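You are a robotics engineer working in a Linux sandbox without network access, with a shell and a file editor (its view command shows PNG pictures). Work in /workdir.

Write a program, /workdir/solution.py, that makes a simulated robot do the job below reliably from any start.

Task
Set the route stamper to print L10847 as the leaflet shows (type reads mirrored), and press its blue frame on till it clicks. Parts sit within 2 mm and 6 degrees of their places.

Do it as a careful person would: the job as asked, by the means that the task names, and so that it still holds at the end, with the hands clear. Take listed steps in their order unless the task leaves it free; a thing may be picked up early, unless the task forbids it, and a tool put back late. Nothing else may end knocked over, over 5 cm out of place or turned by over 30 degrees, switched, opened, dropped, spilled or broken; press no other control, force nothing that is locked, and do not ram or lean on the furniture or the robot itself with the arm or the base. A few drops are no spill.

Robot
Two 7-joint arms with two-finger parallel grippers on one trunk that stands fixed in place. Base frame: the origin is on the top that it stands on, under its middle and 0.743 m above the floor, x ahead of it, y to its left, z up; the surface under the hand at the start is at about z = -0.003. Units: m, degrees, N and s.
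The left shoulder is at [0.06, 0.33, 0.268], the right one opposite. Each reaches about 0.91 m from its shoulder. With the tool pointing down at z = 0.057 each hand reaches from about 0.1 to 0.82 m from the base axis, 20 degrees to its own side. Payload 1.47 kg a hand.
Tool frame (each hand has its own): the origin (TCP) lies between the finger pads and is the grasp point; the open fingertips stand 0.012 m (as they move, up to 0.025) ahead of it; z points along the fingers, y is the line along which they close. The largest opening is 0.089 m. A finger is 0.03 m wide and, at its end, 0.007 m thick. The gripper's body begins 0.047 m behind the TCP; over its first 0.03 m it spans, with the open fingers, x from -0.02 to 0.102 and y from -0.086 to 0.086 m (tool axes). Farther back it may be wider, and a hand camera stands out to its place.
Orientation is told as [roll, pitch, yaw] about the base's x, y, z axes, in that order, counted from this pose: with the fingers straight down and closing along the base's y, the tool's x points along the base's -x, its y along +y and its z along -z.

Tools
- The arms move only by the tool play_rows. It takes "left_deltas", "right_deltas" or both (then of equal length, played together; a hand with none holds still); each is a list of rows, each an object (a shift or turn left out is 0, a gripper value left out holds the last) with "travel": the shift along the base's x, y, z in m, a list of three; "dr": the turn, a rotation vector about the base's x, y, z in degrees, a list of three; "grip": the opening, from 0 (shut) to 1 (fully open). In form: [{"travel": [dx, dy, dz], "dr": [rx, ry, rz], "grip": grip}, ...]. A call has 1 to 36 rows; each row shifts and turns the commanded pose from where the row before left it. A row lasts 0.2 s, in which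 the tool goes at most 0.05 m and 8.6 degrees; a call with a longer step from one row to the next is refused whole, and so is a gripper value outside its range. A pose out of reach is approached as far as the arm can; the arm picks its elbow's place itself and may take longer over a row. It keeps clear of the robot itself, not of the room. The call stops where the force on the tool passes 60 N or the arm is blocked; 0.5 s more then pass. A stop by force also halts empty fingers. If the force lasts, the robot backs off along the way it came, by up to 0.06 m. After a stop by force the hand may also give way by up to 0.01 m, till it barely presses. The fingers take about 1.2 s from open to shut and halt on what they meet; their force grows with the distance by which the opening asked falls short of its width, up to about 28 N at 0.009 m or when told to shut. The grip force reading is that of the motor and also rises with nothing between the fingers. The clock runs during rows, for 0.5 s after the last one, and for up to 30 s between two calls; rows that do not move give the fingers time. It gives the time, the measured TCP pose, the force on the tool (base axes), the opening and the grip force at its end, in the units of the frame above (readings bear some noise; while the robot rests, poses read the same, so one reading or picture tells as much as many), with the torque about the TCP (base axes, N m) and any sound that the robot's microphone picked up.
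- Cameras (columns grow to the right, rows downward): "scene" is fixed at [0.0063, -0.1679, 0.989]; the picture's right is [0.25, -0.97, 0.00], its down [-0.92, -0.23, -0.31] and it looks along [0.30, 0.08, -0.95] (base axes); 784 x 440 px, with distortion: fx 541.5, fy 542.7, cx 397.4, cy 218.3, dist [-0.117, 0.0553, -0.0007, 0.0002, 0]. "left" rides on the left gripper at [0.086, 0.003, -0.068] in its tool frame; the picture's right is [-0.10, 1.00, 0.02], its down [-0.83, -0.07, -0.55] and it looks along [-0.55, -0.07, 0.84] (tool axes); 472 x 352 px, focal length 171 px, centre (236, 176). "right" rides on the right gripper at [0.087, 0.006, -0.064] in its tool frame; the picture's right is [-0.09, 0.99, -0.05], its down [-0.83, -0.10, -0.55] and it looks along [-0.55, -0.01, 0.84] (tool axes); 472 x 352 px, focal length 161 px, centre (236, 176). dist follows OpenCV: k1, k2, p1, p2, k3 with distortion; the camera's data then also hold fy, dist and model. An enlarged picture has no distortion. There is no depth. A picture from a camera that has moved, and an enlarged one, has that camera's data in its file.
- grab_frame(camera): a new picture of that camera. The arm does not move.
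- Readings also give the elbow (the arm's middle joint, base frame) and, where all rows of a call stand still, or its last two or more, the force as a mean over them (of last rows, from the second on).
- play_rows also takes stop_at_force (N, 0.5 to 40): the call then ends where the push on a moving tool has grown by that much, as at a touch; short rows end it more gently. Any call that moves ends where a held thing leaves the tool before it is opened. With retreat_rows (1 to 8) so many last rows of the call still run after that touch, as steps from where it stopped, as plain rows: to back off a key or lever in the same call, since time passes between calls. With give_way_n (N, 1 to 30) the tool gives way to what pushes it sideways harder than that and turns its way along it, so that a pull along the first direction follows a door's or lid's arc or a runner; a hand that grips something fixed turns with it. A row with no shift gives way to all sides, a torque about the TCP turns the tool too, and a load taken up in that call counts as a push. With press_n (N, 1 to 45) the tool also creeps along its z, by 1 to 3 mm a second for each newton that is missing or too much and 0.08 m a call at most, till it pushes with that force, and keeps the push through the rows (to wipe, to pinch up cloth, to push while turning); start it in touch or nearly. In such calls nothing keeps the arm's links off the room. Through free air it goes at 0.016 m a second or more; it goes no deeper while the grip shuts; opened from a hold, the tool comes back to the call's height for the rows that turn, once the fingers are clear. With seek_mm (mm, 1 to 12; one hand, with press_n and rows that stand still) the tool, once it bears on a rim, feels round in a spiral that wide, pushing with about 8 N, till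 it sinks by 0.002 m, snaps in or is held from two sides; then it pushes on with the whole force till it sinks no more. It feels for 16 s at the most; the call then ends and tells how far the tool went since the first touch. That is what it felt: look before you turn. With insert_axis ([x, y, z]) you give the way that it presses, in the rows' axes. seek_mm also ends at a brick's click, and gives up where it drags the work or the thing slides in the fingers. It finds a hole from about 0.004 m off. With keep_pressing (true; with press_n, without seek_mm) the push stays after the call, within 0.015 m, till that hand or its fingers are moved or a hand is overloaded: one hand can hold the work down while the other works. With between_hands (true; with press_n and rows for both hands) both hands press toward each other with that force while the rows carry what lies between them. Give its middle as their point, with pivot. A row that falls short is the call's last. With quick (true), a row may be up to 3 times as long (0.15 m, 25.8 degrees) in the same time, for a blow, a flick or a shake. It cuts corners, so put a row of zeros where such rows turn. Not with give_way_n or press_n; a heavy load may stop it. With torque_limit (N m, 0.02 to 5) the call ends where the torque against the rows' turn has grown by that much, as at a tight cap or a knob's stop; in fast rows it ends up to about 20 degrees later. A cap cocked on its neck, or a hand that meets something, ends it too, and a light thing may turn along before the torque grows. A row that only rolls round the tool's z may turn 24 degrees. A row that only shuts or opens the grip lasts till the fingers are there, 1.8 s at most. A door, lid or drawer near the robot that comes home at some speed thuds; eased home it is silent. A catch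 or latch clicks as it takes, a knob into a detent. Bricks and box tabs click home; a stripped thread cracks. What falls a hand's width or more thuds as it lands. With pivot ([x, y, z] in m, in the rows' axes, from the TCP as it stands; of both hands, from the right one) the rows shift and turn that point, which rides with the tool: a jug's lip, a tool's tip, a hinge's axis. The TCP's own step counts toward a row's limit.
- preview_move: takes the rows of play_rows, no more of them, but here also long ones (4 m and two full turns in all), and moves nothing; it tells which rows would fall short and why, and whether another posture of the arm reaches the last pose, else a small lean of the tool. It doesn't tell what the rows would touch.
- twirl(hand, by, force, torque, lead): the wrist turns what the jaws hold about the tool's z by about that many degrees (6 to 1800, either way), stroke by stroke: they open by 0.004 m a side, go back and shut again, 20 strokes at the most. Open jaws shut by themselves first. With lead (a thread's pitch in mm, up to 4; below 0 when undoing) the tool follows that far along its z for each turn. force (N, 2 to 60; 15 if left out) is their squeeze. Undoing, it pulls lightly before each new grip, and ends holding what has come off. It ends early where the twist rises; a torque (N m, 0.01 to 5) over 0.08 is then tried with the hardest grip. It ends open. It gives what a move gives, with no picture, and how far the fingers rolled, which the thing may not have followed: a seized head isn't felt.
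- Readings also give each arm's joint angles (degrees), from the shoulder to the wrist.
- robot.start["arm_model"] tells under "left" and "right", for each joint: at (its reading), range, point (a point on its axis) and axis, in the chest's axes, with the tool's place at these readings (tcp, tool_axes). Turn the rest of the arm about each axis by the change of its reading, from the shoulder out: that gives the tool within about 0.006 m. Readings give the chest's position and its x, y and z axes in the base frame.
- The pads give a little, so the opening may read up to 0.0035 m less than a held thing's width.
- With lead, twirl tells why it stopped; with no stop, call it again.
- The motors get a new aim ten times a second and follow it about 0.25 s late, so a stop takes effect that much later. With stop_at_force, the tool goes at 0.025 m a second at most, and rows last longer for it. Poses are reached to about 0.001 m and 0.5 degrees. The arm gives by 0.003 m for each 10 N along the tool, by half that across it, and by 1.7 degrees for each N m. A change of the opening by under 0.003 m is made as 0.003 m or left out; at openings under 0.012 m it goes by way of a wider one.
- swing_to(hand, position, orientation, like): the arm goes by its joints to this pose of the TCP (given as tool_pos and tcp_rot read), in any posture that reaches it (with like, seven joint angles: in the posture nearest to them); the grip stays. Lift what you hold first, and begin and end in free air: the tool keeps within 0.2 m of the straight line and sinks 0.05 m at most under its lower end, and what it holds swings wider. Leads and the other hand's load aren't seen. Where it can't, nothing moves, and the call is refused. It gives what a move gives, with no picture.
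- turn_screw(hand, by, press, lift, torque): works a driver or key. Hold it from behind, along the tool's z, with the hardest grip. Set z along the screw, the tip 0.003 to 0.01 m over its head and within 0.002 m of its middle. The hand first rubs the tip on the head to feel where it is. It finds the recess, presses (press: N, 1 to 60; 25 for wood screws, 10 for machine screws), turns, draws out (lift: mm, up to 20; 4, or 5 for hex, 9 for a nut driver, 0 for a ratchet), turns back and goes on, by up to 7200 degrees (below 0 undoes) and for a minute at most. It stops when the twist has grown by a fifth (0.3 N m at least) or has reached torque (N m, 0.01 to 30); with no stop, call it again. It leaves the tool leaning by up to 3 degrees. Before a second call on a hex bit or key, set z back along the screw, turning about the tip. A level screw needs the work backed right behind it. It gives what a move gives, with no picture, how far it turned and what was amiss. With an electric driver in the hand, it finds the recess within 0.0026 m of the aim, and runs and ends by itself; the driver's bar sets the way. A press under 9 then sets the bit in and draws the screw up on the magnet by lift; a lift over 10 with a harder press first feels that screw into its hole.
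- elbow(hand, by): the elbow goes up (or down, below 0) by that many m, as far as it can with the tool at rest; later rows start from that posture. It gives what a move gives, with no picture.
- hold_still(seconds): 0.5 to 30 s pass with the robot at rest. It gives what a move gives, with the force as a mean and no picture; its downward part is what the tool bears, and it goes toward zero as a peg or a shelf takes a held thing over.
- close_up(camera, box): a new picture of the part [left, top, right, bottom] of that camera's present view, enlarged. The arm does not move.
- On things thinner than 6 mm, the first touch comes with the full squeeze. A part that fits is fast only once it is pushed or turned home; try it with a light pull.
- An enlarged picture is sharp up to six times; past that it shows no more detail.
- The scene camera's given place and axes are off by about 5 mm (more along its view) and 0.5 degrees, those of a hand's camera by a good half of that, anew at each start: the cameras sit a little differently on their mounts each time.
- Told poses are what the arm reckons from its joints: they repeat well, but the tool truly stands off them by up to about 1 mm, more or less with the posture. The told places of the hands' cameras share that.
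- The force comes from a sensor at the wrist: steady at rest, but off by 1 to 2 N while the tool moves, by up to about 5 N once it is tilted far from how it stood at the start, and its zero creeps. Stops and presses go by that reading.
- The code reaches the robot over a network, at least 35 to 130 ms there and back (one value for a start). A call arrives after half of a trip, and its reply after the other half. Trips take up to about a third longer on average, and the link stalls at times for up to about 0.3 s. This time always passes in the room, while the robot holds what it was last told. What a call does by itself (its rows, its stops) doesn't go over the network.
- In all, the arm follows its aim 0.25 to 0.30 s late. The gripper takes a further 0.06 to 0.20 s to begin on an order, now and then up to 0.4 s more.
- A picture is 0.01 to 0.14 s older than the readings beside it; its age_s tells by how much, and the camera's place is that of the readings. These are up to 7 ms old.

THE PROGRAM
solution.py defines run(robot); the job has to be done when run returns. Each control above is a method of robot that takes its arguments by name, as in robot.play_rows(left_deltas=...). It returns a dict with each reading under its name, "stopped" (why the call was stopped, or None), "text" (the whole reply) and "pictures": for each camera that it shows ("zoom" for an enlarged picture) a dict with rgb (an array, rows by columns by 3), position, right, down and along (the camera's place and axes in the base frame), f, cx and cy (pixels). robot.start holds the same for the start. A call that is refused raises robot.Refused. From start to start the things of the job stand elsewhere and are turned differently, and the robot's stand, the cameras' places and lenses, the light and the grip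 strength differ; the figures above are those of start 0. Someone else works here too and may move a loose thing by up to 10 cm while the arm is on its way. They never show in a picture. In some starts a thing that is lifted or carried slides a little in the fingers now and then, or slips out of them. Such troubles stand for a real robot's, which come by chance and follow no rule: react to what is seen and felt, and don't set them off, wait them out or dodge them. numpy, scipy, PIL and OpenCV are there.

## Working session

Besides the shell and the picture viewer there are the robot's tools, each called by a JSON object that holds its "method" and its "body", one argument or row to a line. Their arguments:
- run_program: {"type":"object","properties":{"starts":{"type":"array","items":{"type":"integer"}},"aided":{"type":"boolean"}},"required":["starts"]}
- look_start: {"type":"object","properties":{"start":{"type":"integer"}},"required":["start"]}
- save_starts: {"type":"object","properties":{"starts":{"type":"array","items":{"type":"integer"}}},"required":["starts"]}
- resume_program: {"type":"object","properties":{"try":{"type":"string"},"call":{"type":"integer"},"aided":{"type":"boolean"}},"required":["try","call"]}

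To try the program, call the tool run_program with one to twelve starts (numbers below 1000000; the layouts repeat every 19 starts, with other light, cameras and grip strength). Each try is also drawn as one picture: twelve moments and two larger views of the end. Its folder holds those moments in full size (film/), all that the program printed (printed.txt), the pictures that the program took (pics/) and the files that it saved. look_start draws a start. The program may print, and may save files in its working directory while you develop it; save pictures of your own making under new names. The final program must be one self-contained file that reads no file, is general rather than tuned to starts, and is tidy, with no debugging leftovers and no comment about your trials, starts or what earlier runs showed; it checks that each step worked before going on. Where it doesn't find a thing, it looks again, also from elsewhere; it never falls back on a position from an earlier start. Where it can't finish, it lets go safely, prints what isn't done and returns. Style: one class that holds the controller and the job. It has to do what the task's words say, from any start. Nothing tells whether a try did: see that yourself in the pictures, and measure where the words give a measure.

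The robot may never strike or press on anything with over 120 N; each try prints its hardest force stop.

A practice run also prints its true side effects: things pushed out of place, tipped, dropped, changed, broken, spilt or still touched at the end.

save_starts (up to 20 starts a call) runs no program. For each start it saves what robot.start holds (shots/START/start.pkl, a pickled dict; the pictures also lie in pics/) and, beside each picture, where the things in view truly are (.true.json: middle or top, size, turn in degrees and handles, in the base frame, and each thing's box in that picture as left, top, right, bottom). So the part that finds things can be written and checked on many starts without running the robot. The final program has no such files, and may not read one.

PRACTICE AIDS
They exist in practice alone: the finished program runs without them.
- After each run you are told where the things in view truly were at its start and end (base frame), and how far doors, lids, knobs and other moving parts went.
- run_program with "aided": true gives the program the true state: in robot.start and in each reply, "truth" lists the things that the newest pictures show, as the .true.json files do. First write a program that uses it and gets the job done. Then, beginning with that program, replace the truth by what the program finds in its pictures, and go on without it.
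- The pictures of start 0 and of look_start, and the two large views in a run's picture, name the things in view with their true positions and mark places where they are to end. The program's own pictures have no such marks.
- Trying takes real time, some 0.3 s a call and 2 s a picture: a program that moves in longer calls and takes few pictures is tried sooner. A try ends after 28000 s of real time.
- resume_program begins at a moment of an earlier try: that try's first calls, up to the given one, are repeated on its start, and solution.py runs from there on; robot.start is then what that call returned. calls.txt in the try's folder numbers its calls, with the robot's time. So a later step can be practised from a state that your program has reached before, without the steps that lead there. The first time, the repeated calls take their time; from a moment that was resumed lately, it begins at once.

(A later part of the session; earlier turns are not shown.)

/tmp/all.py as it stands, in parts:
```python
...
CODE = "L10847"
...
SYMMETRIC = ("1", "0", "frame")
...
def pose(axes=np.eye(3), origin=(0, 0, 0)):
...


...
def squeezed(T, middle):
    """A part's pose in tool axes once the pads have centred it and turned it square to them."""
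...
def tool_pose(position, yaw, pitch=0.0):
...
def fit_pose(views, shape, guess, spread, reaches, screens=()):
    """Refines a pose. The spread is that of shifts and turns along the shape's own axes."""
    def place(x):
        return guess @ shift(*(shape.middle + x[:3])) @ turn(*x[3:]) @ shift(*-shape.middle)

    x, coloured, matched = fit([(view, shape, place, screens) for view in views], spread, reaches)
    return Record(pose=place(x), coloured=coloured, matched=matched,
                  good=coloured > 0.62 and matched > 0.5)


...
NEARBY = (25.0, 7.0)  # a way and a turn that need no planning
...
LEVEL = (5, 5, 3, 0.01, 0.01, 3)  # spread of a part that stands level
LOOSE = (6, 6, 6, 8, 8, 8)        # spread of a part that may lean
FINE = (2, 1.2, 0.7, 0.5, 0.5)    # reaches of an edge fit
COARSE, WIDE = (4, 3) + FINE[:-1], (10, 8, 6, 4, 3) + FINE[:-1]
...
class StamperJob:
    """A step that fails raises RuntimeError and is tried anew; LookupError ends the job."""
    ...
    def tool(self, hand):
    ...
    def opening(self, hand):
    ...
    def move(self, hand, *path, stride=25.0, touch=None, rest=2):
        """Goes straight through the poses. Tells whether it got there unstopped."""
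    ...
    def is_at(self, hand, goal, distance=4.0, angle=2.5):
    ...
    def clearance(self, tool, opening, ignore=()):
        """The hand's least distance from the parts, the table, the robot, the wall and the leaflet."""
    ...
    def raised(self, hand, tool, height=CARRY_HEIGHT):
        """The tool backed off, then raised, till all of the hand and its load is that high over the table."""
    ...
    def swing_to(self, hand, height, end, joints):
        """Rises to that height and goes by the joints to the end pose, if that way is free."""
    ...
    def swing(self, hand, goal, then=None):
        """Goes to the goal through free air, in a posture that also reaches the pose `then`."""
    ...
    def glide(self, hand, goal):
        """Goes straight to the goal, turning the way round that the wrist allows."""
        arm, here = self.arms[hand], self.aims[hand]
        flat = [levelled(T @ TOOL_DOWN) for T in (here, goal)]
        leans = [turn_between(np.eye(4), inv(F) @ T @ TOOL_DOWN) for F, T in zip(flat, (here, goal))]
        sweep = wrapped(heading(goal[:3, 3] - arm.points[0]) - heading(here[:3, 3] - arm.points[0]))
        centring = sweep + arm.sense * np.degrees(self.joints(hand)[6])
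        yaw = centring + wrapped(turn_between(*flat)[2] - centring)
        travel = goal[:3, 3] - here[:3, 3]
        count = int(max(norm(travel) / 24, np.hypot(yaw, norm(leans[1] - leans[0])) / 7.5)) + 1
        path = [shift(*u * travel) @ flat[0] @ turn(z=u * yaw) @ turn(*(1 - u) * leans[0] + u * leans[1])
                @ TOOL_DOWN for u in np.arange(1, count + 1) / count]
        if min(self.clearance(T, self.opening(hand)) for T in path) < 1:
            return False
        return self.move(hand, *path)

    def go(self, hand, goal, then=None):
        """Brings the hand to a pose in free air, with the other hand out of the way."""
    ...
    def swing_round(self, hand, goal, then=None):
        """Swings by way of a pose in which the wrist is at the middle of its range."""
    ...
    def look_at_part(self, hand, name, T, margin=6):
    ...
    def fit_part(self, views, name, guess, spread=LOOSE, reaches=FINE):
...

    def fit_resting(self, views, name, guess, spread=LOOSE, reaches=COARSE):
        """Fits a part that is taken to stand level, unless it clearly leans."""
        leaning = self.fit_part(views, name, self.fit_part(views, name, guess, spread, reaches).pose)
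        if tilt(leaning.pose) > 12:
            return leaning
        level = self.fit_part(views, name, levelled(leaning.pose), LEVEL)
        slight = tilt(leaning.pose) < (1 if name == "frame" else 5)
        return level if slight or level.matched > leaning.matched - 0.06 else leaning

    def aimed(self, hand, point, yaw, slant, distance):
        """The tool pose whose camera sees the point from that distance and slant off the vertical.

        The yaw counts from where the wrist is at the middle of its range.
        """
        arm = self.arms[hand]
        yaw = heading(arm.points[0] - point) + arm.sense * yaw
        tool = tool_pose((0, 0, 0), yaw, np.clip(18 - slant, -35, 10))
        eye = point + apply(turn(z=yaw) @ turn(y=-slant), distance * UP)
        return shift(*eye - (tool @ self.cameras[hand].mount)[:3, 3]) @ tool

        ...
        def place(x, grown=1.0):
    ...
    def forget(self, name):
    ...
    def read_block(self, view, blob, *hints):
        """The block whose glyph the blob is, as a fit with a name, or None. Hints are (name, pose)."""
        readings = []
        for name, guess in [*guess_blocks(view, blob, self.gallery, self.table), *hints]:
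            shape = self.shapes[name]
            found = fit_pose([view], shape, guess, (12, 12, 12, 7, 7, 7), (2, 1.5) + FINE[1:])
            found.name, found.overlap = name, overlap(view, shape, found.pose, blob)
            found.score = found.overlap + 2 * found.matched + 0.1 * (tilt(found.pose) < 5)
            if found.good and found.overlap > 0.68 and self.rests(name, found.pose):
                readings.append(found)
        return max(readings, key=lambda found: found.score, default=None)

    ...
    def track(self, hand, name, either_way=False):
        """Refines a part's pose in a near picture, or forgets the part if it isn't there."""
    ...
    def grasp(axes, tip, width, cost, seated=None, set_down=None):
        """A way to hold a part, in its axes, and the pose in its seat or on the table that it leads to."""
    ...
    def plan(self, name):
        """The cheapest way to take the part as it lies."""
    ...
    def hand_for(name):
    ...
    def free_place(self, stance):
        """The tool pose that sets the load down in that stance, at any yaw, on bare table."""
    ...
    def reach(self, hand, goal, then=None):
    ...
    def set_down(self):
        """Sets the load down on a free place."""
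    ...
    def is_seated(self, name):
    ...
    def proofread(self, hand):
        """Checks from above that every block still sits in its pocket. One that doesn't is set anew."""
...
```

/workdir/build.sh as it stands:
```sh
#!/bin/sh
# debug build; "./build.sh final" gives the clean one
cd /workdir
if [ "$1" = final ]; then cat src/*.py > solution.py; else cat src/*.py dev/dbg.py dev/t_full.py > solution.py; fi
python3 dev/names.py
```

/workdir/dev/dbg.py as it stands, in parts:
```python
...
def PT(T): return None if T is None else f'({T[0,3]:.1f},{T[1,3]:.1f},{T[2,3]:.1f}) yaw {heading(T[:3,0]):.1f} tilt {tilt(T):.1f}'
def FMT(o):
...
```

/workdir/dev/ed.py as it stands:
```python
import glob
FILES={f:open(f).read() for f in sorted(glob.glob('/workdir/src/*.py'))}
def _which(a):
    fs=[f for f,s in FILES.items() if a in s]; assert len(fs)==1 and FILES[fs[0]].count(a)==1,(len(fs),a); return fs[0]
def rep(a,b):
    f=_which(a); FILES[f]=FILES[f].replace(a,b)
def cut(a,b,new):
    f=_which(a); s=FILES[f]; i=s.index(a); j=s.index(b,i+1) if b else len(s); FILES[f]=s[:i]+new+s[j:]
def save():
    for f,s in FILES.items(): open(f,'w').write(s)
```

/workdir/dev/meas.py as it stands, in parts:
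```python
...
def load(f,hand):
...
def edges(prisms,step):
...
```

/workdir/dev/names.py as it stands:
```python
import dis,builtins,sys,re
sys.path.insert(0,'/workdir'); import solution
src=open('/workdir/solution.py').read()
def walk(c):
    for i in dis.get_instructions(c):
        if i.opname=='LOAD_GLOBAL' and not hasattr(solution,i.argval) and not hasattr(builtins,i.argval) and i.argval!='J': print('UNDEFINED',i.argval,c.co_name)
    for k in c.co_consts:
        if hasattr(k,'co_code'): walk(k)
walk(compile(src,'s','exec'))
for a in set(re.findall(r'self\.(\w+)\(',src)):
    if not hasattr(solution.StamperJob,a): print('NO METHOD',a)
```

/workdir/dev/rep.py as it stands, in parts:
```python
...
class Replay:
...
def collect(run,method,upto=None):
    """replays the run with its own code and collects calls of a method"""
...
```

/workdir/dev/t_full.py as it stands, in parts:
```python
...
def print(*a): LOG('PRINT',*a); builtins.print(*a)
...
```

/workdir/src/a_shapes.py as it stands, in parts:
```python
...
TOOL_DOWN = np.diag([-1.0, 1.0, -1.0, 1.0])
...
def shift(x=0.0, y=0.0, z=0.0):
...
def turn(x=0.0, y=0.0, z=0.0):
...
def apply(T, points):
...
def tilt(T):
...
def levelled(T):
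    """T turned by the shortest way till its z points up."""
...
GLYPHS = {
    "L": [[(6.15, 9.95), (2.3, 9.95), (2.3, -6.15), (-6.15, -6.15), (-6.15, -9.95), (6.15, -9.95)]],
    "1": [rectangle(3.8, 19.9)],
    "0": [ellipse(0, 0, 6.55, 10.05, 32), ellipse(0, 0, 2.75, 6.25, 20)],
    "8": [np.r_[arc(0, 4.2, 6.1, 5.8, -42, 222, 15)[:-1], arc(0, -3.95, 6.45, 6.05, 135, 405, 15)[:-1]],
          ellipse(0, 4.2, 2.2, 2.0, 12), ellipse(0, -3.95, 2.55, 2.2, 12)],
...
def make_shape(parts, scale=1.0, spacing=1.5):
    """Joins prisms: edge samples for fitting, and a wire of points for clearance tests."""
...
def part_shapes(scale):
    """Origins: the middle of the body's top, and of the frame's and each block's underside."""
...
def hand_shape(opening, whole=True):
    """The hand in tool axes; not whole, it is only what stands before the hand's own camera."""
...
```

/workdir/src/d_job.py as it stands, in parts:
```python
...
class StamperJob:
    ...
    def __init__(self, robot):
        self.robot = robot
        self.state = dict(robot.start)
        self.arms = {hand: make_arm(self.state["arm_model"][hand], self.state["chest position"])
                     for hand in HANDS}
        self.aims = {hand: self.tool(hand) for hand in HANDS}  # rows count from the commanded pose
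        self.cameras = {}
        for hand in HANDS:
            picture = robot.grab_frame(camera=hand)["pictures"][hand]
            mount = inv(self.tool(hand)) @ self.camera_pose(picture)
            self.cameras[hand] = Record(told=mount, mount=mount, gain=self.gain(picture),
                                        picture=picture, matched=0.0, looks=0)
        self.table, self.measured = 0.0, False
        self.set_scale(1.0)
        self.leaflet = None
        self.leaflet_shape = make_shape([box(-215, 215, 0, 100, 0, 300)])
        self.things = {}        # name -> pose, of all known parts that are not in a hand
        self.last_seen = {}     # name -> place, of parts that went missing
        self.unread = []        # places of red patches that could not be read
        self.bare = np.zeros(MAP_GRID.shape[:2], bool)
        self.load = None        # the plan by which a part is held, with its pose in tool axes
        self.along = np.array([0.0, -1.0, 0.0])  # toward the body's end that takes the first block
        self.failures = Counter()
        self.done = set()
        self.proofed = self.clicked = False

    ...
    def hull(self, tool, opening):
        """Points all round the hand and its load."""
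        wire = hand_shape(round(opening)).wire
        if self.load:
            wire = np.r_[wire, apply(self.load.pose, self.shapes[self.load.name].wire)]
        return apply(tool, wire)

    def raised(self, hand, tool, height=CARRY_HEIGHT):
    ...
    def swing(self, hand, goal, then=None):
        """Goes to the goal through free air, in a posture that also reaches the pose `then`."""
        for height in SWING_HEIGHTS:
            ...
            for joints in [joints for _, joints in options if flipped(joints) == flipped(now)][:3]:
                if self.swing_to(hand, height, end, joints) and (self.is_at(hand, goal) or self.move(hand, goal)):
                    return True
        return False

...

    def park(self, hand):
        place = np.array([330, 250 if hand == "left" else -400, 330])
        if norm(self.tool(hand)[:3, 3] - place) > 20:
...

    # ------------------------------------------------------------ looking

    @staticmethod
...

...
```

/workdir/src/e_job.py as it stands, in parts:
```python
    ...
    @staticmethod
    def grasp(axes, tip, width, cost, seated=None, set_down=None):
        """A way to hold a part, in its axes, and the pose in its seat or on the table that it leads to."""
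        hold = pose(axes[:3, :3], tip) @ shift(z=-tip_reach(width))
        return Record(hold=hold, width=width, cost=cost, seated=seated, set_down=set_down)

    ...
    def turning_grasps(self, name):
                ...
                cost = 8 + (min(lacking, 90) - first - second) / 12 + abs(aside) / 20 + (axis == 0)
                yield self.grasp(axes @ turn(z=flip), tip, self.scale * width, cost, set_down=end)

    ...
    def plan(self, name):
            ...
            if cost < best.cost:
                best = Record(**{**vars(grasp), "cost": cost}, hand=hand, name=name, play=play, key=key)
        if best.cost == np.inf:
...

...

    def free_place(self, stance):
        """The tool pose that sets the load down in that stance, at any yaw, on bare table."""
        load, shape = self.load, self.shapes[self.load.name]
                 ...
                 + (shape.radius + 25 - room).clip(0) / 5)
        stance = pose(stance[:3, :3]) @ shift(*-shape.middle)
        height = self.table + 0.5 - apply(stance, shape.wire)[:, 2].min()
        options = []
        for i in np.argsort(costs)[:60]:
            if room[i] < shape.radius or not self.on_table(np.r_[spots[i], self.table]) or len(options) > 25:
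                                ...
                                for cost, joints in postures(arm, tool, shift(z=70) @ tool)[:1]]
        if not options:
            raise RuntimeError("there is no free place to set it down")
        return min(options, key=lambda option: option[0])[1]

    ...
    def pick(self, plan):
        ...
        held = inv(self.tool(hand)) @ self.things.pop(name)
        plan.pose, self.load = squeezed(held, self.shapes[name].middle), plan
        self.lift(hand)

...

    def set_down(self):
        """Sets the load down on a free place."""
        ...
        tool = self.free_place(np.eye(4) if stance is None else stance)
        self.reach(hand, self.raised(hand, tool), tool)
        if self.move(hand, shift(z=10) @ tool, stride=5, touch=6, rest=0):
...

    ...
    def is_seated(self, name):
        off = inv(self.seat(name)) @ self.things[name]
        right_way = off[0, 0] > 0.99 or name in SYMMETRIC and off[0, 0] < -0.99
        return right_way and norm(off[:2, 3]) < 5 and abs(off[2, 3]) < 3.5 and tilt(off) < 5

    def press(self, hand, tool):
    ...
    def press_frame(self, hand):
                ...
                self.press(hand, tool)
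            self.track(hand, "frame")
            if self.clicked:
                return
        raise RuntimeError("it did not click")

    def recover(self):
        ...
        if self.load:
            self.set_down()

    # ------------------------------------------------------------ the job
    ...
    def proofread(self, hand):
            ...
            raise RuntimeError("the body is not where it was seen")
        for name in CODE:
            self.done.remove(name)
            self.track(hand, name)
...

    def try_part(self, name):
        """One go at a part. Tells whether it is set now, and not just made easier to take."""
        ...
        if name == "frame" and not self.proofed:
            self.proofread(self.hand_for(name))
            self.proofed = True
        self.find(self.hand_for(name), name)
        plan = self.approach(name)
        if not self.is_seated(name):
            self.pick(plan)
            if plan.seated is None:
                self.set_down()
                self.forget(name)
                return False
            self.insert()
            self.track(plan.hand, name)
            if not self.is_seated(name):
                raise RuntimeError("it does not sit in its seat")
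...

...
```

```bash
cd /workdir && sed -n '/^def prism/,/^def tip_reach/p' src/a_shapes.py | head -130; cat > /tmp/t.py <<'E'
exec(open('dev/rep.py').read())
cs=collect('018_start5','clearance',201)
cs=[c for c in cs if c.i==199]
k=[i for i,c in enumerate(cs) if abs(c.a[1]-33.2)<0.01]
for i in k[:34:2]: print(PT(cs[i].a[0]),round(cs[i].out,1))
E
python3 /tmp/t.py
```

```text
def prism(rings, z0, z1, edges="", tone=PLAIN, bevel=0.0):
    """An outline with holes, drawn out along z. edges: those to fit (top, bottom, vertical)."""
    return Record(rings=[np.array(ring, float) for ring in rings], z0=z0, z1=z1,
                  edges=edges, tone=tone, bevel=bevel)


def box(x0, x1, y0, y1, z0, z1):
    return prism([rectangle(x1 - x0, abs(y1 - y0), (x0 + x1) / 2, (y0 + y1) / 2)], z0, z1)


def edge_samples(part, spacing):
    """Rows of: point, direction, the normals of both faces, tone and bevel."""
    def fractions(length):
        count = max(1, int(length / spacing))
        return (np.arange(count) + 1) / (count + 1)

    rows, look = [], (*part.tone, part.bevel)
    for ring in part.rings:
        sides = np.roll(ring, -1, 0) - ring
        along = np.c_[unit(sides), np.zeros(len(ring))]
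        out = np.cross(along, UP)
        for i, corner in enumerate(ring):
            for key, z, face in (("t", part.z1, UP), ("b", part.z0, -UP)):
                if key in part.edges:
                    rows += [(*corner + u * sides[i], z, *along[i], *out[i], *face, *look)
                             for u in fractions(norm(sides[i]))]
            if "v" in part.edges and out[i] @ out[i - 1] < 0.5 and along[i - 1] @ out[i] > 0:
                rows += [(*corner, part.z0 + u * (part.z1 - part.z0), *UP, *out[i], *out[i - 1], *look)
                         for u in fractions(part.z1 - part.z0)]
    return rows


def make_shape(parts, scale=1.0, spacing=1.5):
    """Joins prisms: edge samples for fitting, and a wire of points for clearance tests."""
    samples, wire = [], []
    for part in parts:
        part.rings = [scale * (ring if (cv2.contourArea(np.float32(ring), True) > 0) == (i == 0)
                               else ring[::-1]) for i, ring in enumerate(part.rings)]
        part.z0, part.z1 = scale * part.z0, scale * part.z1
        part.low = np.r_[part.rings[0].min(0), part.z0]
        part.high = np.r_[part.rings[0].max(0), part.z1]
        size = part.high - part.low
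        part.section = None
        if sum(map(len, part.rings)) > 4:
            section = np.zeros(np.int32(size[1::-1] * RASTER) + 2, np.uint8)
            cv2.fillPoly(section, [np.int32((ring - part.low[:2]) * RASTER) for ring in part.rings], 1)
            part.section = cv2.erode(section, np.ones((5, 5), np.uint8)) > 0
        samples += edge_samples(part, spacing)
        for axis, a, b in product(range(3), (0, 1), (0, 1)):
            wire += [part.low + size * np.roll((u, a, b), axis)
                     for u in np.linspace(0, 1, int(np.clip(size[axis] / 3, 2, 20)))]
    wire = np.array(wire)
    middle = (wire.min(0) + wire.max(0)) / 2
    return Record(parts=parts, samples=np.array(samples), wire=wire, middle=middle,
                  radius=norm(wire - middle, axis=1).max())


def part_shapes(scale):
    """Origins: the middle of the body's top, and of the frame's and each block's underside."""
    outline = rectangle(LENGTH, WIDTH)
    pockets = [rectangle(*POCKET, (i - 2.5) * PITCH) for i in range(6)]
    holes = [ellipse(x, 0, HOLE, HOLE) for x in (-PIN_X, PIN_X)]
    shapes = {
        "body": make_shape([prism([outline], -FOOT_TOP, 0, "tbv", DARK, 0.6),
                            prism([outline], -BODY_HEIGHT, -FOOT_TOP, "bv", DARK, 1.5),
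                            prism([outline] + pockets, -1, 0, "t", PLAIN, 0.5)], scale, 2.5),
        "frame": make_shape([prism([outline, rectangle(*WINDOW)] + holes, 0, FRAME_HEIGHT,
                                   "tbv", BLUE, 0.6)], scale, 2.5)}
    for name, rings in GLYPHS.items():
        shapes[name] = make_shape([
            prism(rings, HEAD_TOP, TYPE_TOP, "tbv", RED),
            prism([rectangle(THICKNESS, HEAD)], FOOT_TOP, HEAD_TOP, "tv", PLAIN, 0.6),
            prism([rectangle(THICKNESS, FOOT)], 0, FOOT_TOP, "tbv", PLAIN, 0.6)], scale)
    return shapes


def tip_reach(opening):
(224.3,44.0,90.0) yaw -119.4 tilt 163.1 68.9
(219.1,35.9,89.9) yaw -106.4 tilt 169.4 76.7
(213.8,27.8,89.7) yaw -93.4 tilt 175.6 77.8
(208.6,19.7,89.5) yaw -80.4 tilt 178.2 78.2
(203.3,11.6,89.3) yaw -67.4 tilt 171.9 76.6
(198.0,3.5,89.1) yaw -54.4 tilt 165.7 55.9
(192.8,-4.7,89.0) yaw -41.4 tilt 159.5 17.0
(187.5,-12.8,88.8) yaw -28.5 tilt 153.2 -29.0
(182.3,-20.9,88.6) yaw -15.5 tilt 147.0 -31.6
(177.0,-29.0,88.4) yaw -2.5 tilt 140.7 -24.4
(171.8,-37.1,88.3) yaw 10.5 tilt 134.5 -39.0
(166.5,-45.3,88.1) yaw 23.5 tilt 128.3 0.9
(223.4,42.9,146.3) yaw -114.8 tilt 157.9 56.8
(216.6,32.2,145.0) yaw -92.2 tilt 153.5 36.8
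(209.8,20.7,144.0) yaw -70.6 tilt 149.0 10.0
(202.7,8.4,143.4) yaw -52.0 tilt 144.3 15.0
(195.0,-4.8,143.2) yaw -36.4 tilt 139.6 6.6
```

```bash
cd /workdir && cat > /tmp/e.py <<'E'
exec(open('/workdir/dev/ed.py').read())
rep('''    for name, rings in GLYPHS.items():
        shapes[name] = make_shape([''','''    edges = shapes["frame"].samples  # its short edges are to count as much as its long ones
    shapes["frame"].samples = np.repeat(edges, np.where(np.abs(edges[:, 4]) > 0.999, 3, 1), axis=0)
    for name, rings in GLYPHS.items():
        shapes[name] = make_shape([''')
cut('''    def fit_resting(''','''    def aimed(''','''    def fit_resting(self, views, name, guess, spread=LOOSE, reaches=COARSE):
        """Fits a part that is taken to stand level, unless it clearly leans."""
        level = self.fit_part(views, name, levelled(guess), (*spread[:3], *LEVEL[3:]), reaches)
        leaning = best_fit(self.fit_part(views, name, start)
                           for start in (self.fit_part(views, name, guess, spread, reaches).pose, level.pose))
        level = best_fit([level, self.fit_part(views, name, levelled(leaning.pose), LEVEL)])
        if tilt(leaning.pose) < (1 if name == "frame" else 4) and norm((level.pose - leaning.pose)[:3, 3]) < 3:
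            level.good |= leaning.good
            return level
        return level if level.score > leaning.score - 0.05 and tilt(leaning.pose) < 12 else best_fit([level, leaning])

''')
rep('''    return Record(pose=place(x), coloured=coloured, matched=matched,
                  good=coloured > 0.62 and matched > 0.5)
''','''    return Record(pose=place(x), coloured=coloured, matched=matched, score=(coloured + 3 * matched) / 4,
                  good=coloured > 0.6 and matched > 0.5)


def best_fit(fits):
    return max(fits, key=lambda found: found.score, default=None)
''')
rep('''        return max(readings, key=lambda found: found.score, default=None)''','''        return best_fit(readings)''')
cut('''        path = [shift(*u * travel)''','''    def go(''','''        for pace in (1, 4):  # at the higher pace the tool is upright for most of the way
            path = [shift(*u * travel) @ flat[0] @ turn(z=u * yaw)
                    @ turn(*max(0, 1 - pace * u) * leans[0] + max(0, 1 - pace * (1 - u)) * leans[1]) @ TOOL_DOWN
                    for u in np.arange(1, count + 1) / count]
            if all(self.clearance(T, self.opening(hand)) > 1 for T in path):
                return self.move(hand, *path)
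        return False

''')
save()
E
python3 /tmp/e.py; grep -n "^def levelled" -A6 src/a_shapes.py; cat > /tmp/t.py <<'E'
exec(open('dev/rep.py').read())
data=[]
for run in ['014_start3','014_start4','017_start0','018_start5']:
    try: cs=collect(run,'fit_part')
    except Exception as e: print(run,e); continue
    r=Replay(glob.glob(f'runs/{run}*')[0]); seen=set()
    for c in cs:
        if c.a[1]!='frame' or c.i in seen: continue
        seen.add(c.i)
        t=[t for t in r.log[c.i-1][2]['truth'] if t['name'].startswith('blue')]
        data.append(dict(run=run,i=c.i,view={k:v for k,v in vars(c.a[0][0]).items() if k not in('hand','load')},open=1000*c.state['right_gripper_width'],guess=c.a[2],args=c.a[3:],scale=c.job.scale,things=c.things,true=t[0] if t else None,load=bool(c.load)))
pickle.dump(data,open('dev/frames.pkl','wb')); print(len(data))
E
python3 /tmp/t.py; cat > dev/t_frames.py <<'E'
exec(open('dev/rep.py').read())
for d in pickle.load(open('dev/frames.pkl','rb')):
    if d['load']: continue
    J=StamperJob.__new__(StamperJob); J.scale=d['scale']; J.shapes=part_shapes(d['scale']); J.things=d['things']
    v=Record(**d['view']); v.load=[]; v.hand=[(hand_shape(round(d['open']-1.5),False),v.tool)]
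    t0=time.time(); f=J.fit_resting([v],'frame',d['guess'],*d['args'])
    print(d['run'],d['i'],len(d['args'][1]) if len(d['args'])>1 else '',FMT(f),f.good,(apply(f.pose,J.shapes['frame'].middle)-1000*np.array(d['true']['centre'])).round(1) if d['true'] else '',round(time.time()-t0,2))
E
python3 dev/t_frames.py
```

```text
94:def levelled(T):
95-    """T turned by the shortest way till its z points up."""
96-    return nudged(T, np.r_[0, 0, 0, unit(np.cross(T[:3, 2], UP)) * tilt(T)])
97-
98-
99-def squeezed(T, middle):
100-    """A part's pose in tool axes once the pads have centred it and turned it square to them."""
28
014_start3 208 6 {pose:(324.0,-272.3,14.0) yaw -87.5 tilt 0.0 coloured:0.79 matched:0.79} True [-0.  -0.3  0.3] 0.11
014_start3 213 6 {pose:(324.1,-272.3,13.6) yaw -87.5 tilt 0.0 coloured:0.85 matched:0.85} True [ 0.1 -0.3 -0.1] 0.11
014_start3 226 6 {pose:(325.9,-59.3,35.6) yaw -95.0 tilt 0.0 coloured:0.80 matched:0.80} True [-0.1 -0.3 -0.1] 0.12
014_start4 231 6 {pose:(333.3,-327.2,6.5) yaw -96.9 tilt 0.0 coloured:0.87 matched:0.87} True [-0.7 -0.2 -0.4] 0.1
014_start4 236 6 {pose:(333.6,-327.2,6.3) yaw -96.9 tilt 0.0 coloured:0.86 matched:0.86} True [-0.4 -0.2 -0.6] 0.11
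014_start4 249 6 {pose:(286.6,-59.5,27.3) yaw -126.4 tilt 0.0 coloured:0.73 matched:0.73} True [-0.4 -0.5 -0.6] 0.11
014_start4 253 6 {pose:(286.7,-59.6,27.2) yaw -126.4 tilt 0.0 coloured:0.82 matched:0.82} True [-0.3 -0.6 -0.7] 0.11
014_start4 258 6 {pose:(286.7,-59.6,27.2) yaw -126.4 tilt 0.0 coloured:0.73 matched:0.73} True [-0.3 -0.6 -0.8] 0.12
017_start0 221 9 {pose:(251.3,-404.6,15.5) yaw -161.1 tilt 6.2 coloured:0.87 matched:0.87} True [0.3 1.8 4.8] 0.14
017_start0 224 6 {pose:(251.1,-405.4,11.4) yaw -161.0 tilt 6.1 coloured:0.83 matched:0.83} True [0.2 1.1 0.8] 0.11
017_start0 229 6 {pose:(251.3,-405.7,10.6) yaw -161.0 tilt 6.2 coloured:0.92 matched:0.92} True [ 0.4  0.8 -0. ] 0.11
017_start0 282 6 {pose:(419.6,-430.1,-0.2) yaw -180.0 tilt 0.0 coloured:0.87 matched:0.87} True [ 0.6 -0.1  2.2] 0.11
017_start0 287 6 {pose:(419.8,-430.2,-1.4) yaw 180.0 tilt 0.0 coloured:0.76 matched:0.76} True [ 0.8 -0.2  0.9] 0.11
017_start0 303 6 {pose:(332.5,-159.6,39.3) yaw -178.7 tilt 0.0 coloured:0.64 matched:0.64} True [ 0.5 -0.6  1.7] 0.11
018_start5 378 9 {pose:(337.5,-284.7,6.0) yaw -111.9 tilt 0.0 coloured:0.81 matched:0.81} True [-0.5 -0.7 -0.7] 0.15
018_start5 379 9 {pose:(337.4,-284.7,6.0) yaw -111.9 tilt 0.0 coloured:0.69 matched:0.69} True [-0.6 -0.7 -0.6] 0.14
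018_start5 382 9 {pose:(337.8,-284.9,6.3) yaw -111.9 tilt 0.0 coloured:0.73 matched:0.73} True [-0.2 -0.9 -0.4] 0.14
018_start5 385 6 {pose:(337.8,-284.7,5.9) yaw -111.9 tilt 0.0 coloured:0.82 matched:0.82} True [-0.2 -0.7 -0.7] 0.11
018_start5 390 6 {pose:(337.8,-284.8,5.9) yaw -111.9 tilt 0.0 coloured:0.79 matched:0.79} True [-0.2 -0.8 -0.8] 0.11
018_start5 402 6 {pose:(289.3,-64.3,29.9) yaw -79.9 tilt 0.0 coloured:0.69 matched:0.69} True [ 0.3 -0.3 -0.8] 0.12
018_start5 411 6 {pose:(290.9,-64.5,29.3) yaw -79.6 tilt 0.0 coloured:0.68 matched:0.68} True [-0.1 -0.5 -0.4] 0.11
```

```bash
cd /workdir && python3 - <<'E'
import pickle,glob,json,numpy as np
for n in list(range(19))+[19,24,30,36,38,43,49,55,1005,2006]:
    s=pickle.load(open(f'/workdir/shots/{n}/start.pkl','rb'))
    tr={x['name']:x for c in ('scene','left','right') for x in json.load(open(f'/workdir/shots/{n}/pics/000_{c}.true.json'))['things']}
    print(n,np.round(s['pictures']['scene']['position'],2),[(k[:12],v.get('centre'),v.get('size',[0,0,0])[2]) for k,v in tr.items() if not any(w in k for w in('block','frame','stamper','tray','board','leaflet','case'))])
E
```

```text
0 [ 0.01 -0.17  0.99] []
1 [-0.1  -0.02  0.79] [('small orange', [0.501, -0.565, 0.026], 0)]
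2 [-0.01 -0.03  1.01] [('small orange', [0.428, -0.563, 0.019], 0)]
3 [ 0.21 -0.87  0.42] []
4 [-0.01 -1.21  0.52] []
5 [ 0.14 -0.89  0.35] []
6 [-0.09  0.01  0.79] []
7 [ 0.02 -0.14  1.01] []
8 [0.04 0.11 1.04] []
9 [ 0.03 -1.22  0.55] []
10 [ 0.06 -0.88  0.45] []
11 [-0.05 -0.85  0.44] []
12 [-0.08 -0.08  0.98] []
13 [-0.04 -0.12  0.99] []
14 [0.05 0.38 0.89] []
15 [-0.08  0.09  0.97] []
16 [-0.02 -0.05  1.08] []
17 [ 0.01 -0.13  0.96] []
18 [-0.12  0.06  0.99] []
19 [ 0.07 -0.01  0.99] []
24 [-0.07 -0.21  1.  ] []
30 [ 0.11 -0.93  0.32] []
36 [0.02 0.15 0.95] [('small orange', [0.501, -0.584, 0.026], 0)]
38 [ 0.03 -0.91  0.44] []
43 [ 0.13 -0.9   0.31] []
49 [0.   0.1  0.98] []
55 [ 0.02 -0.07  0.97] []
1005 [0.11 0.17 0.95] []
2006 [0.04 0.08 0.99] []
```

```bash
cd /workdir && python3 - <<'E'
import pickle,glob,json,numpy as np
for n in list(range(19)):
    s=pickle.load(open(f'/workdir/shots/{n}/start.pkl','rb'))
    tr={x['name']:x for c in ('scene','left','right') for x in json.load(open(f'/workdir/shots/{n}/pics/000_{c}.true.json'))['things']}
    b=tr.get('route stamper body'); f=tr.get('blue locking frame')
    print(n,'body',b['centre'][:2],b.get('yaw',b.get('turn')),'frame',f and f['centre'][:2],'leftmost',max(v['centre'][1] for k,v in tr.items() if 'block' in k),'hand',s['left_tool_pos'][1])
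print(b)
E
```

```text
0 body [0.331, -0.159] -179.0 frame [0.251, -0.406] leftmost 0.154 hand 0.1258
1 body [0.218, -0.18] 2.0 frame [0.236, -0.411] leftmost 0.168 hand 0.1698
2 body [0.229, -0.151] -92.0 frame [0.203, -0.382] leftmost 0.18 hand 0.1818
3 body [0.325, -0.055] -95.0 frame [0.324, -0.272] leftmost 0.251 hand 0.3101
4 body [0.363, -0.074] -125.0 frame [0.334, -0.327] leftmost 0.245 hand 0.286
5 body [0.288, -0.064] -80.0 frame [0.338, -0.284] leftmost 0.285 hand 0.261
6 body [0.285, -0.046] 82.0 frame [0.371, -0.258] leftmost 0.31 hand 0.5295
7 body [0.249, -0.206] 171.0 frame [0.21, -0.401] leftmost 0.145 hand 0.0778
8 body [0.314, 0.039] -68.0 frame [0.216, -0.169] leftmost 0.362 hand 0.5172
9 body [0.289, -0.097] -89.0 frame [0.366, -0.32] leftmost 0.208 hand 0.1291
10 body [0.305, -0.079] 93.0 frame [0.357, -0.36] leftmost 0.22 hand 0.2443
11 body [0.356, -0.125] 42.0 frame [0.337, -0.354] leftmost 0.232 hand 0.2099
12 body [0.286, -0.088] 2.0 frame [0.245, -0.386] leftmost 0.16 hand 0.2019
13 body [0.262, 0.014] -123.0 frame [0.202, -0.192] leftmost 0.379 hand 0.43
14 body [0.305, -0.09] -3.0 frame [0.232, -0.359] leftmost 0.176 hand 0.2689
15 body [0.235, -0.123] -121.0 frame [0.239, -0.36] leftmost 0.146 hand 0.2345
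16 body [0.258, -0.041] -77.0 frame [0.342, -0.267] leftmost 0.297 hand 0.4888
17 body [0.334, -0.144] 139.0 frame [0.256, -0.331] leftmost 0.214 hand 0.2111
18 body [0.195, -0.007] 168.0 frame [0.223, -0.232] leftmost 0.222 hand 0.392
{'name': 'route stamper body', 'centre': [0.195, -0.007, 0.017], 'size': [0.159, 0.048, 0.042], 'yaw': 168.0, 'tilt': 0, 'foot_top_z': [-0.004, 0.038]}
```

```bash
cd /workdir && cat > /tmp/e.py <<'E'
exec(open('/workdir/dev/ed.py').read())
rep('''        self.cameras = {}
''','''        leftward = np.clip(self.tool("left")[1, 3], 250, 380)  # where the hand starts, there is no wall
        self.parking = {"left": tool_pose((330, leftward, 330), 90), "right": tool_pose((290, -560, 330), -140)}
        self.cameras = {}
''')
cut('''        place = np.array([330, 250 if''','''    # ------------------------------------------------------------ looking''','''        goal = self.parking[hand]
        if not (self.is_at(hand, goal, *NEARBY) or self.swing(hand, goal) or self.swing_round(hand, goal)):
            raise RuntimeError(f"the {hand} arm can't get out of the way")

''')
rep('''                if self.swing_to(hand, height, end, joints) and (self.is_at(hand, goal) or self.move(hand, goal)):
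                    return True
''','''                if self.swing_to(hand, height, end, joints):
                    return self.is_at(hand, goal) or self.move(hand, goal)
''')
rep('''        right_way = off[0, 0] > 0.99 or name in SYMMETRIC and off[0, 0] < -0.99
        return right_way and norm(off[:2, 3]) < 5 and abs(off[2, 3]) < 3.5 and tilt(off) < 5
''','''        right_way = off[0, 0] > 0.98 or name in SYMMETRIC and off[0, 0] < -0.98
        level = tilt(off) < (4 if name == "frame" else 9)
        return right_way and level and norm(off[:2, 3]) < 6 and abs(off[2, 3]) < 4
''')
rep('''            self.track(hand, "frame")
            if self.clicked:
                return
''','''            if self.clicked:
                return
            self.track(hand, "frame")
''')
cut('''        for name in CODE:
            self.done.remove(name)''','''    def try_part''','''        self.proofed = True
        for name in CODE:
            seat = self.seat(name)
            found = self.fit_resting([self.look_at_part(hand, name, seat, 9)], name, seat, reaches=FINE)
            self.things[name] = found.pose
            if not (found.good and self.is_seated(name)):
                self.done.remove(name)
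                self.forget(name)
        if self.done != set(CODE):
            raise RuntimeError("a block needs a nearer look")

''')
rep('''            self.proofread(self.hand_for(name))
            self.proofed = True
''','''            self.proofread(self.hand_for(name))
''')
cut('''    def set_down(self):''','''        self.reach(hand, self.raised(hand, tool), tool)''','''    def set_down(self, tool):
        """Lowers the load toward that tool pose, and lets go where it touches."""
        hand = self.load.hand
''')
rep('''    def free_place(self, stance):
        """The tool pose that sets the load down in that stance, at any yaw, on bare table."""''','''    def free_place(self):
        """The tool pose that sets the load down as planned, at any yaw, on bare table; else where it lay."""''')
rep('''        stance = pose(stance[:3, :3]) @ shift(*-shape.middle)''','''        stance = pose(load.stance[:3, :3]) @ shift(*-shape.middle)''')
rep('''        options = []
        for i in np.argsort(costs)''','''        options = [(np.inf, load.origin)]
        for i in np.argsort(costs)''')
rep('''        if not options:
            raise RuntimeError("there is no free place to set it down")
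''','')
rep('''    def grasp(axes, tip, width, cost, seated=None, set_down=None):''','''    def grasp(axes, tip, width, cost, seated=None, stance=np.eye(4)):''')
rep('''seated=seated, set_down=set_down)''','''seated=seated, stance=stance)''')
rep('''cost, set_down=end)''','''cost, stance=end)''')
rep('''        plan.pose, self.load = squeezed(held, self.shapes[name].middle), plan
''','''        plan.pose, plan.origin, self.load = squeezed(held, self.shapes[name].middle), self.tool(hand), plan
''')
rep('''        if self.load:
            self.set_down()
''','''        if self.load:
            self.load.put_back, again = True, self.load.put_back
            self.set_down(self.load.origin if again else self.free_place())
''')
rep('''hand=hand, name=name, play=play, key=key)''','''hand=hand, name=name, play=play, key=key,
                              put_back=False)''')
rep('''                self.set_down()
                self.forget(name)''','''                self.set_down(self.free_place())
                self.forget(name)''')
save()
E
python3 /tmp/e.py && ./build.sh
```

```text
(no output)
```

{"method": "run_program", "body": {
  "starts": [6,7,8,2],
  "aided": true
}}

```text
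start 6: the program ran to its end; ended at 55 s after 129 calls; force stops 0; side effects: none; picture: runs/019_start6/film.png
truly, at the start (base frame, m): route stamper body middle [0.285, -0.046, 0.018], turned 82.0 degrees; figure four type block middle [0.236, 0.263, 0.02], turned -59.0 degrees; figure zero type block middle [0.091, 0.099, 0.012], turned 127.0 degrees; figure seven type block middle [0.176, 0.254, 0.02], turned 54.0 degrees; figure one type block middle [0.031, 0.198, 0.012], turned 14.0 degrees; letter l type block middle [0.108, 0.236, 0.02], turned -86.0 degrees; figure eight type block middle [0.216, 0.31, 0.012], turned 63.0 degrees; blue locking frame middle [0.371, -0.258, 0.014], turned 66.0 degrees; route stamper leaflet middle [0.445, 0.195, 0.13], turned -62.0 degrees; figure six type block middle [0.221, 0.138, 0.02], turned -68.0 degrees; figure three type block middle [0.259, 0.215, 0.02], turned -65.0 degrees; type board middle [0.198, 0.186, 0.002], turned -65.0 degrees; letter h type block middle [0.138, 0.157, 0.02], turned -65.0 degrees; frame rest middle [0.389, -0.257, 0.006], turned -46.0 degrees
truly, at the end (base frame, m): route stamper body middle [0.285, -0.046, 0.018], turned 82.0 degrees; figure four type block middle [0.236, 0.263, 0.02], turned -59.0 degrees; figure zero type block middle [0.091, 0.099, 0.012], turned 127.0 degrees; figure seven type block middle [0.176, 0.254, 0.02], turned 54.0 degrees; figure one type block middle [0.031, 0.198, 0.012], turned 14.0 degrees; letter l type block middle [0.108, 0.236, 0.02], turned -86.0 degrees; figure eight type block middle [0.216, 0.31, 0.012], turned 63.0 degrees; blue locking frame middle [0.371, -0.258, 0.014], turned 66.0 degrees; letter h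 type block middle [0.138, 0.157, 0.02], turned -65.0 degrees; figure six type block middle [0.221, 0.138, 0.02], turned -68.0 degrees; type board middle [0.198, 0.186, 0.002], turned -65.0 degrees; figure three type block middle [0.259, 0.215, 0.02], turned -65.0 degrees; route stamper leaflet middle [0.445, 0.195, 0.13], turned -62.0 degrees
Setback with block L: there is no way to take it.
Setback with block L: there is no way to take it.
Setback with block L: there is no way to take it.
Setback with block L: there is no way to take it.
Setback with block L: there is no way to take it.
Setback with block L: there is no way to take it.
Setback with block L: there is no way to take it.
Setback with block L: there is no way to take it.
Setback with block L: there is no way to take it.
Setback with block L: there is no way to take it.
Stopped: block L could not be set. Not set: block L, block 1, block 0, block 8, block 4, block 7, the frame.

start 7: the program ran to its end; ended at 496 s after 387 calls; force stops 0; side effects: none; picture: runs/019_start7/film.png
truly, at the start (base frame, m): route stamper body middle [0.249, -0.206, 0.021], turned 171.0 degrees; figure four type block middle [0.297, 0.145, 0.021], turned 95.0 degrees; figure zero type block middle [0.375, 0.088, 0.021], turned 175.0 degrees; figure seven type block middle [0.272, -0.046, 0.018], turned -24.0 degrees; figure one type block middle [0.398, 0.122, 0.021], turned 152.0 degrees; letter l type block middle [0.447, 0.073, 0.021], turned -10.0 degrees; figure eight type block middle [0.27, 0.019, 0.021], turned -64.0 degrees; blue locking frame middle [0.21, -0.401, 0.018], turned 83.0 degrees; route stamper leaflet middle [0.516, -0.252, 0.131], turned -105.0 degrees; figure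 six type block middle [0.342, -0.007, 0.021], turned -104.0 degrees; figure three type block middle [0.426, 0.035, 0.021], turned -101.0 degrees; letter h type block middle [0.279, 0.063, 0.021], turned -101.0 degrees; type board middle [0.352, 0.049, 0.002], turned -101.0 degrees; frame rest middle [0.195, -0.423, 0.006], turned -96.0 degrees
truly, at the end (base frame, m): route stamper body middle [0.249, -0.206, 0.021], turned 171.0 degrees; figure four type block middle [0.215, -0.2, 0.039], turned -8.0 degrees; figure zero type block middle [0.261, -0.208, 0.039], turned -8.0 degrees; figure seven type block middle [0.192, -0.197, 0.039], turned -9.0 degrees; figure one type block middle [0.284, -0.211, 0.039], turned -9.0 degrees; letter l type block middle [0.307, -0.214, 0.039], turned -9.0 degrees; figure eight type block middle [0.238, -0.204, 0.039], turned -9.0 degrees; blue locking frame middle [0.21, -0.401, 0.018], turned 83.0 degrees; route stamper leaflet middle [0.516, -0.252, 0.131], turned -105.0 degrees; figure six type block middle [0.342, -0.007, 0.021], turned -104.0 degrees; letter h type block middle [0.279, 0.063, 0.021], turned -101.0 degrees; figure three type block middle [0.426, 0.035, 0.021], turned -101.0 degrees; type board middle [0.352, 0.049, 0.002], turned -101.0 degrees; frame rest middle [0.195, -0.423, 0.006], turned -96.0 degrees
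Setback with block 4: it has shifted in the fingers.
Setback with block 7: it slipped out of the fingers.
Setback with the frame: the arm does not get there.
Setback with the frame: the arm does not get there.
Setback with the frame: the arm does not get there.
Setback with the frame: the arm does not get there.
Setback with the frame: the arm does not get there.
Setback with the frame: the arm does not get there.
Setback with the frame: the arm does not get there.
Setback with the frame: the arm does not get there.
Setback with the frame: the arm does not get there.
Setback with the frame: the arm does not get there.
Stopped: the frame could not be set. Not set: the frame.

start 8: the program ran to its end; ended at 301 s after 254 calls; force stops 0; side effects: none; picture: runs/019_start8/film.png
truly, at the start (base frame, m): route stamper body middle [0.314, 0.039, 0.015], turned -68.0 degrees; figure four type block middle [0.26, 0.334, 0.016], turned 178.0 degrees; figure zero type block middle [0.305, 0.332, 0.016], turned 88.0 degrees; figure seven type block middle [0.3, 0.362, 0.016], turned 83.0 degrees; figure one type block middle [0.453, 0.224, 0.016], turned -18.0 degrees; letter l type block middle [0.23, 0.234, 0.008], turned -25.0 degrees; figure eight type block middle [0.376, 0.355, 0.016], turned -51.0 degrees; blue locking frame middle [0.216, -0.169, 0.013], turned -118.0 degrees; route stamper leaflet middle [0.573, 0.094, 0.124], turned -101.0 degrees; figure six type block middle [0.366, 0.241, 0.016], turned -93.0 degrees; figure three type block middle [0.44, 0.298, 0.016], turned -90.0 degrees; type board middle [0.366, 0.298, -0.004], turned -90.0 degrees; letter h type block middle [0.292, 0.298, 0.016], turned -90.0 degrees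; frame rest middle [0.216, -0.169, 0.0], turned -118.0 degrees
truly, at the end (base frame, m): route stamper body middle [0.315, 0.04, 0.015], turned -68.0 degrees; figure four type block middle [0.302, 0.073, 0.033], turned -68.0 degrees; figure zero type block middle [0.319, 0.029, 0.033], turned 112.0 degrees; figure seven type block middle [0.293, 0.095, 0.033], turned -68.0 degrees; figure one type block middle [0.328, 0.007, 0.033], turned 112.0 degrees; letter l type block middle [0.337, -0.015, 0.033], turned -68.0 degrees; figure eight type block middle [0.31, 0.052, 0.033], turned -68.0 degrees; blue locking frame middle [0.315, 0.04, 0.037], turned -68.0 degrees; figure six type block middle [0.366, 0.241, 0.016], turned -93.0 degrees; route stamper leaflet middle [0.573, 0.094, 0.124], turned -101.0 degrees; frame rest middle [0.216, -0.169, 0.0], turned -118.0 degrees; letter h type block middle [0.292, 0.298, 0.016], turned -90.0 degrees; type board middle [0.366, 0.298, -0.004], turned -90.0 degrees; figure three type block middle [0.44, 0.298, 0.016], turned -90.0 degrees
The stamper is set to print L10847 and its frame has clicked on.

start 2: the program ran to its end; ended at 377 s after 292 calls; force stops 0; side effects: none; picture: runs/019_start2/film.png
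truly, at the start (base frame, m): route stamper body middle [0.229, -0.151, 0.014], turned -92.0 degrees; figure four type block middle [0.241, 0.161, 0.015], turned 180.0 degrees; figure zero type block middle [0.183, 0.102, 0.015], turned -40.0 degrees; figure seven type block middle [0.338, 0.168, 0.015], turned -1.0 degrees; figure one type block middle [0.262, 0.18, 0.015], turned -8.0 degrees; letter l type block middle [0.318, -0.001, 0.015], turned 117.0 degrees; figure eight type block middle [0.365, 0.014, 0.015], turned -51.0 degrees; blue locking frame middle [0.203, -0.382, 0.012], turned -101.0 degrees; route stamper leaflet middle [0.498, -0.146, 0.125], turned -96.0 degrees; figure three type block middle [0.355, 0.081, 0.015], turned -99.0 degrees; type board middle [0.286, 0.092, -0.004], turned -99.0 degrees; figure six type block middle [0.277, 0.033, 0.015], turned -102.0 degrees; letter h type block middle [0.218, 0.102, 0.015], turned -99.0 degrees; frame rest middle [0.203, -0.382, 0.0], turned -101.0 degrees; small orange t-shirt middle [0.428, -0.563, 0.019], its own corners (two of the hem, then the upper outer ends) [[0.514, -0.549, -0.006], [0.45, -0.508, -0.006], [0.379, -0.486, -0.007], [0.49, -0.641, -0.007]], the middle of its top edge [0.335, -0.56, -0.002], 21% lying open
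truly, at the end (base frame, m): route stamper body middle [0.228, -0.15, 0.014], turned -92.0 degrees; figure four type block middle [0.229, -0.118, 0.03], turned -92.0 degrees; figure zero type block middle [0.228, -0.161, 0.03], turned -92.0 degrees; figure seven type block middle [0.23, -0.096, 0.03], turned -92.0 degrees; figure one type block middle [0.227, -0.183, 0.03], turned 88.0 degrees; letter l type block middle [0.226, -0.205, 0.03], turned -92.0 degrees; figure eight type block middle [0.229, -0.14, 0.03], turned -92.0 degrees; blue locking frame middle [0.203, -0.382, 0.012], turned -101.0 degrees; figure six type block middle [0.277, 0.033, 0.015], turned -102.0 degrees; frame rest middle [0.203, -0.382, 0.0], turned -101.0 degrees; letter h type block middle [0.218, 0.102, 0.015], turned -99.0 degrees; type board middle [0.286, 0.092, -0.004], turned -99.0 degrees; route stamper leaflet middle [0.498, -0.146, 0.125], turned -96.0 degrees; figure three type block middle [0.355, 0.081, 0.015], turned -99.0 degrees
Setback with the frame: the arm does not get there.
Setback with the frame: the arm does not get there.
Setback with the frame: the arm does not get there.
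Setback with the frame: the arm does not get there.
Setback with the frame: the arm does not get there.
Setback with the frame: the arm does not get there.
Setback with the frame: the arm does not get there.
Setback with the frame: the arm does not get there.
Setback with the frame: the arm does not get there.
Setback with the frame: the arm does not get there.
Stopped: the frame could not be set. Not set: the frame.
```

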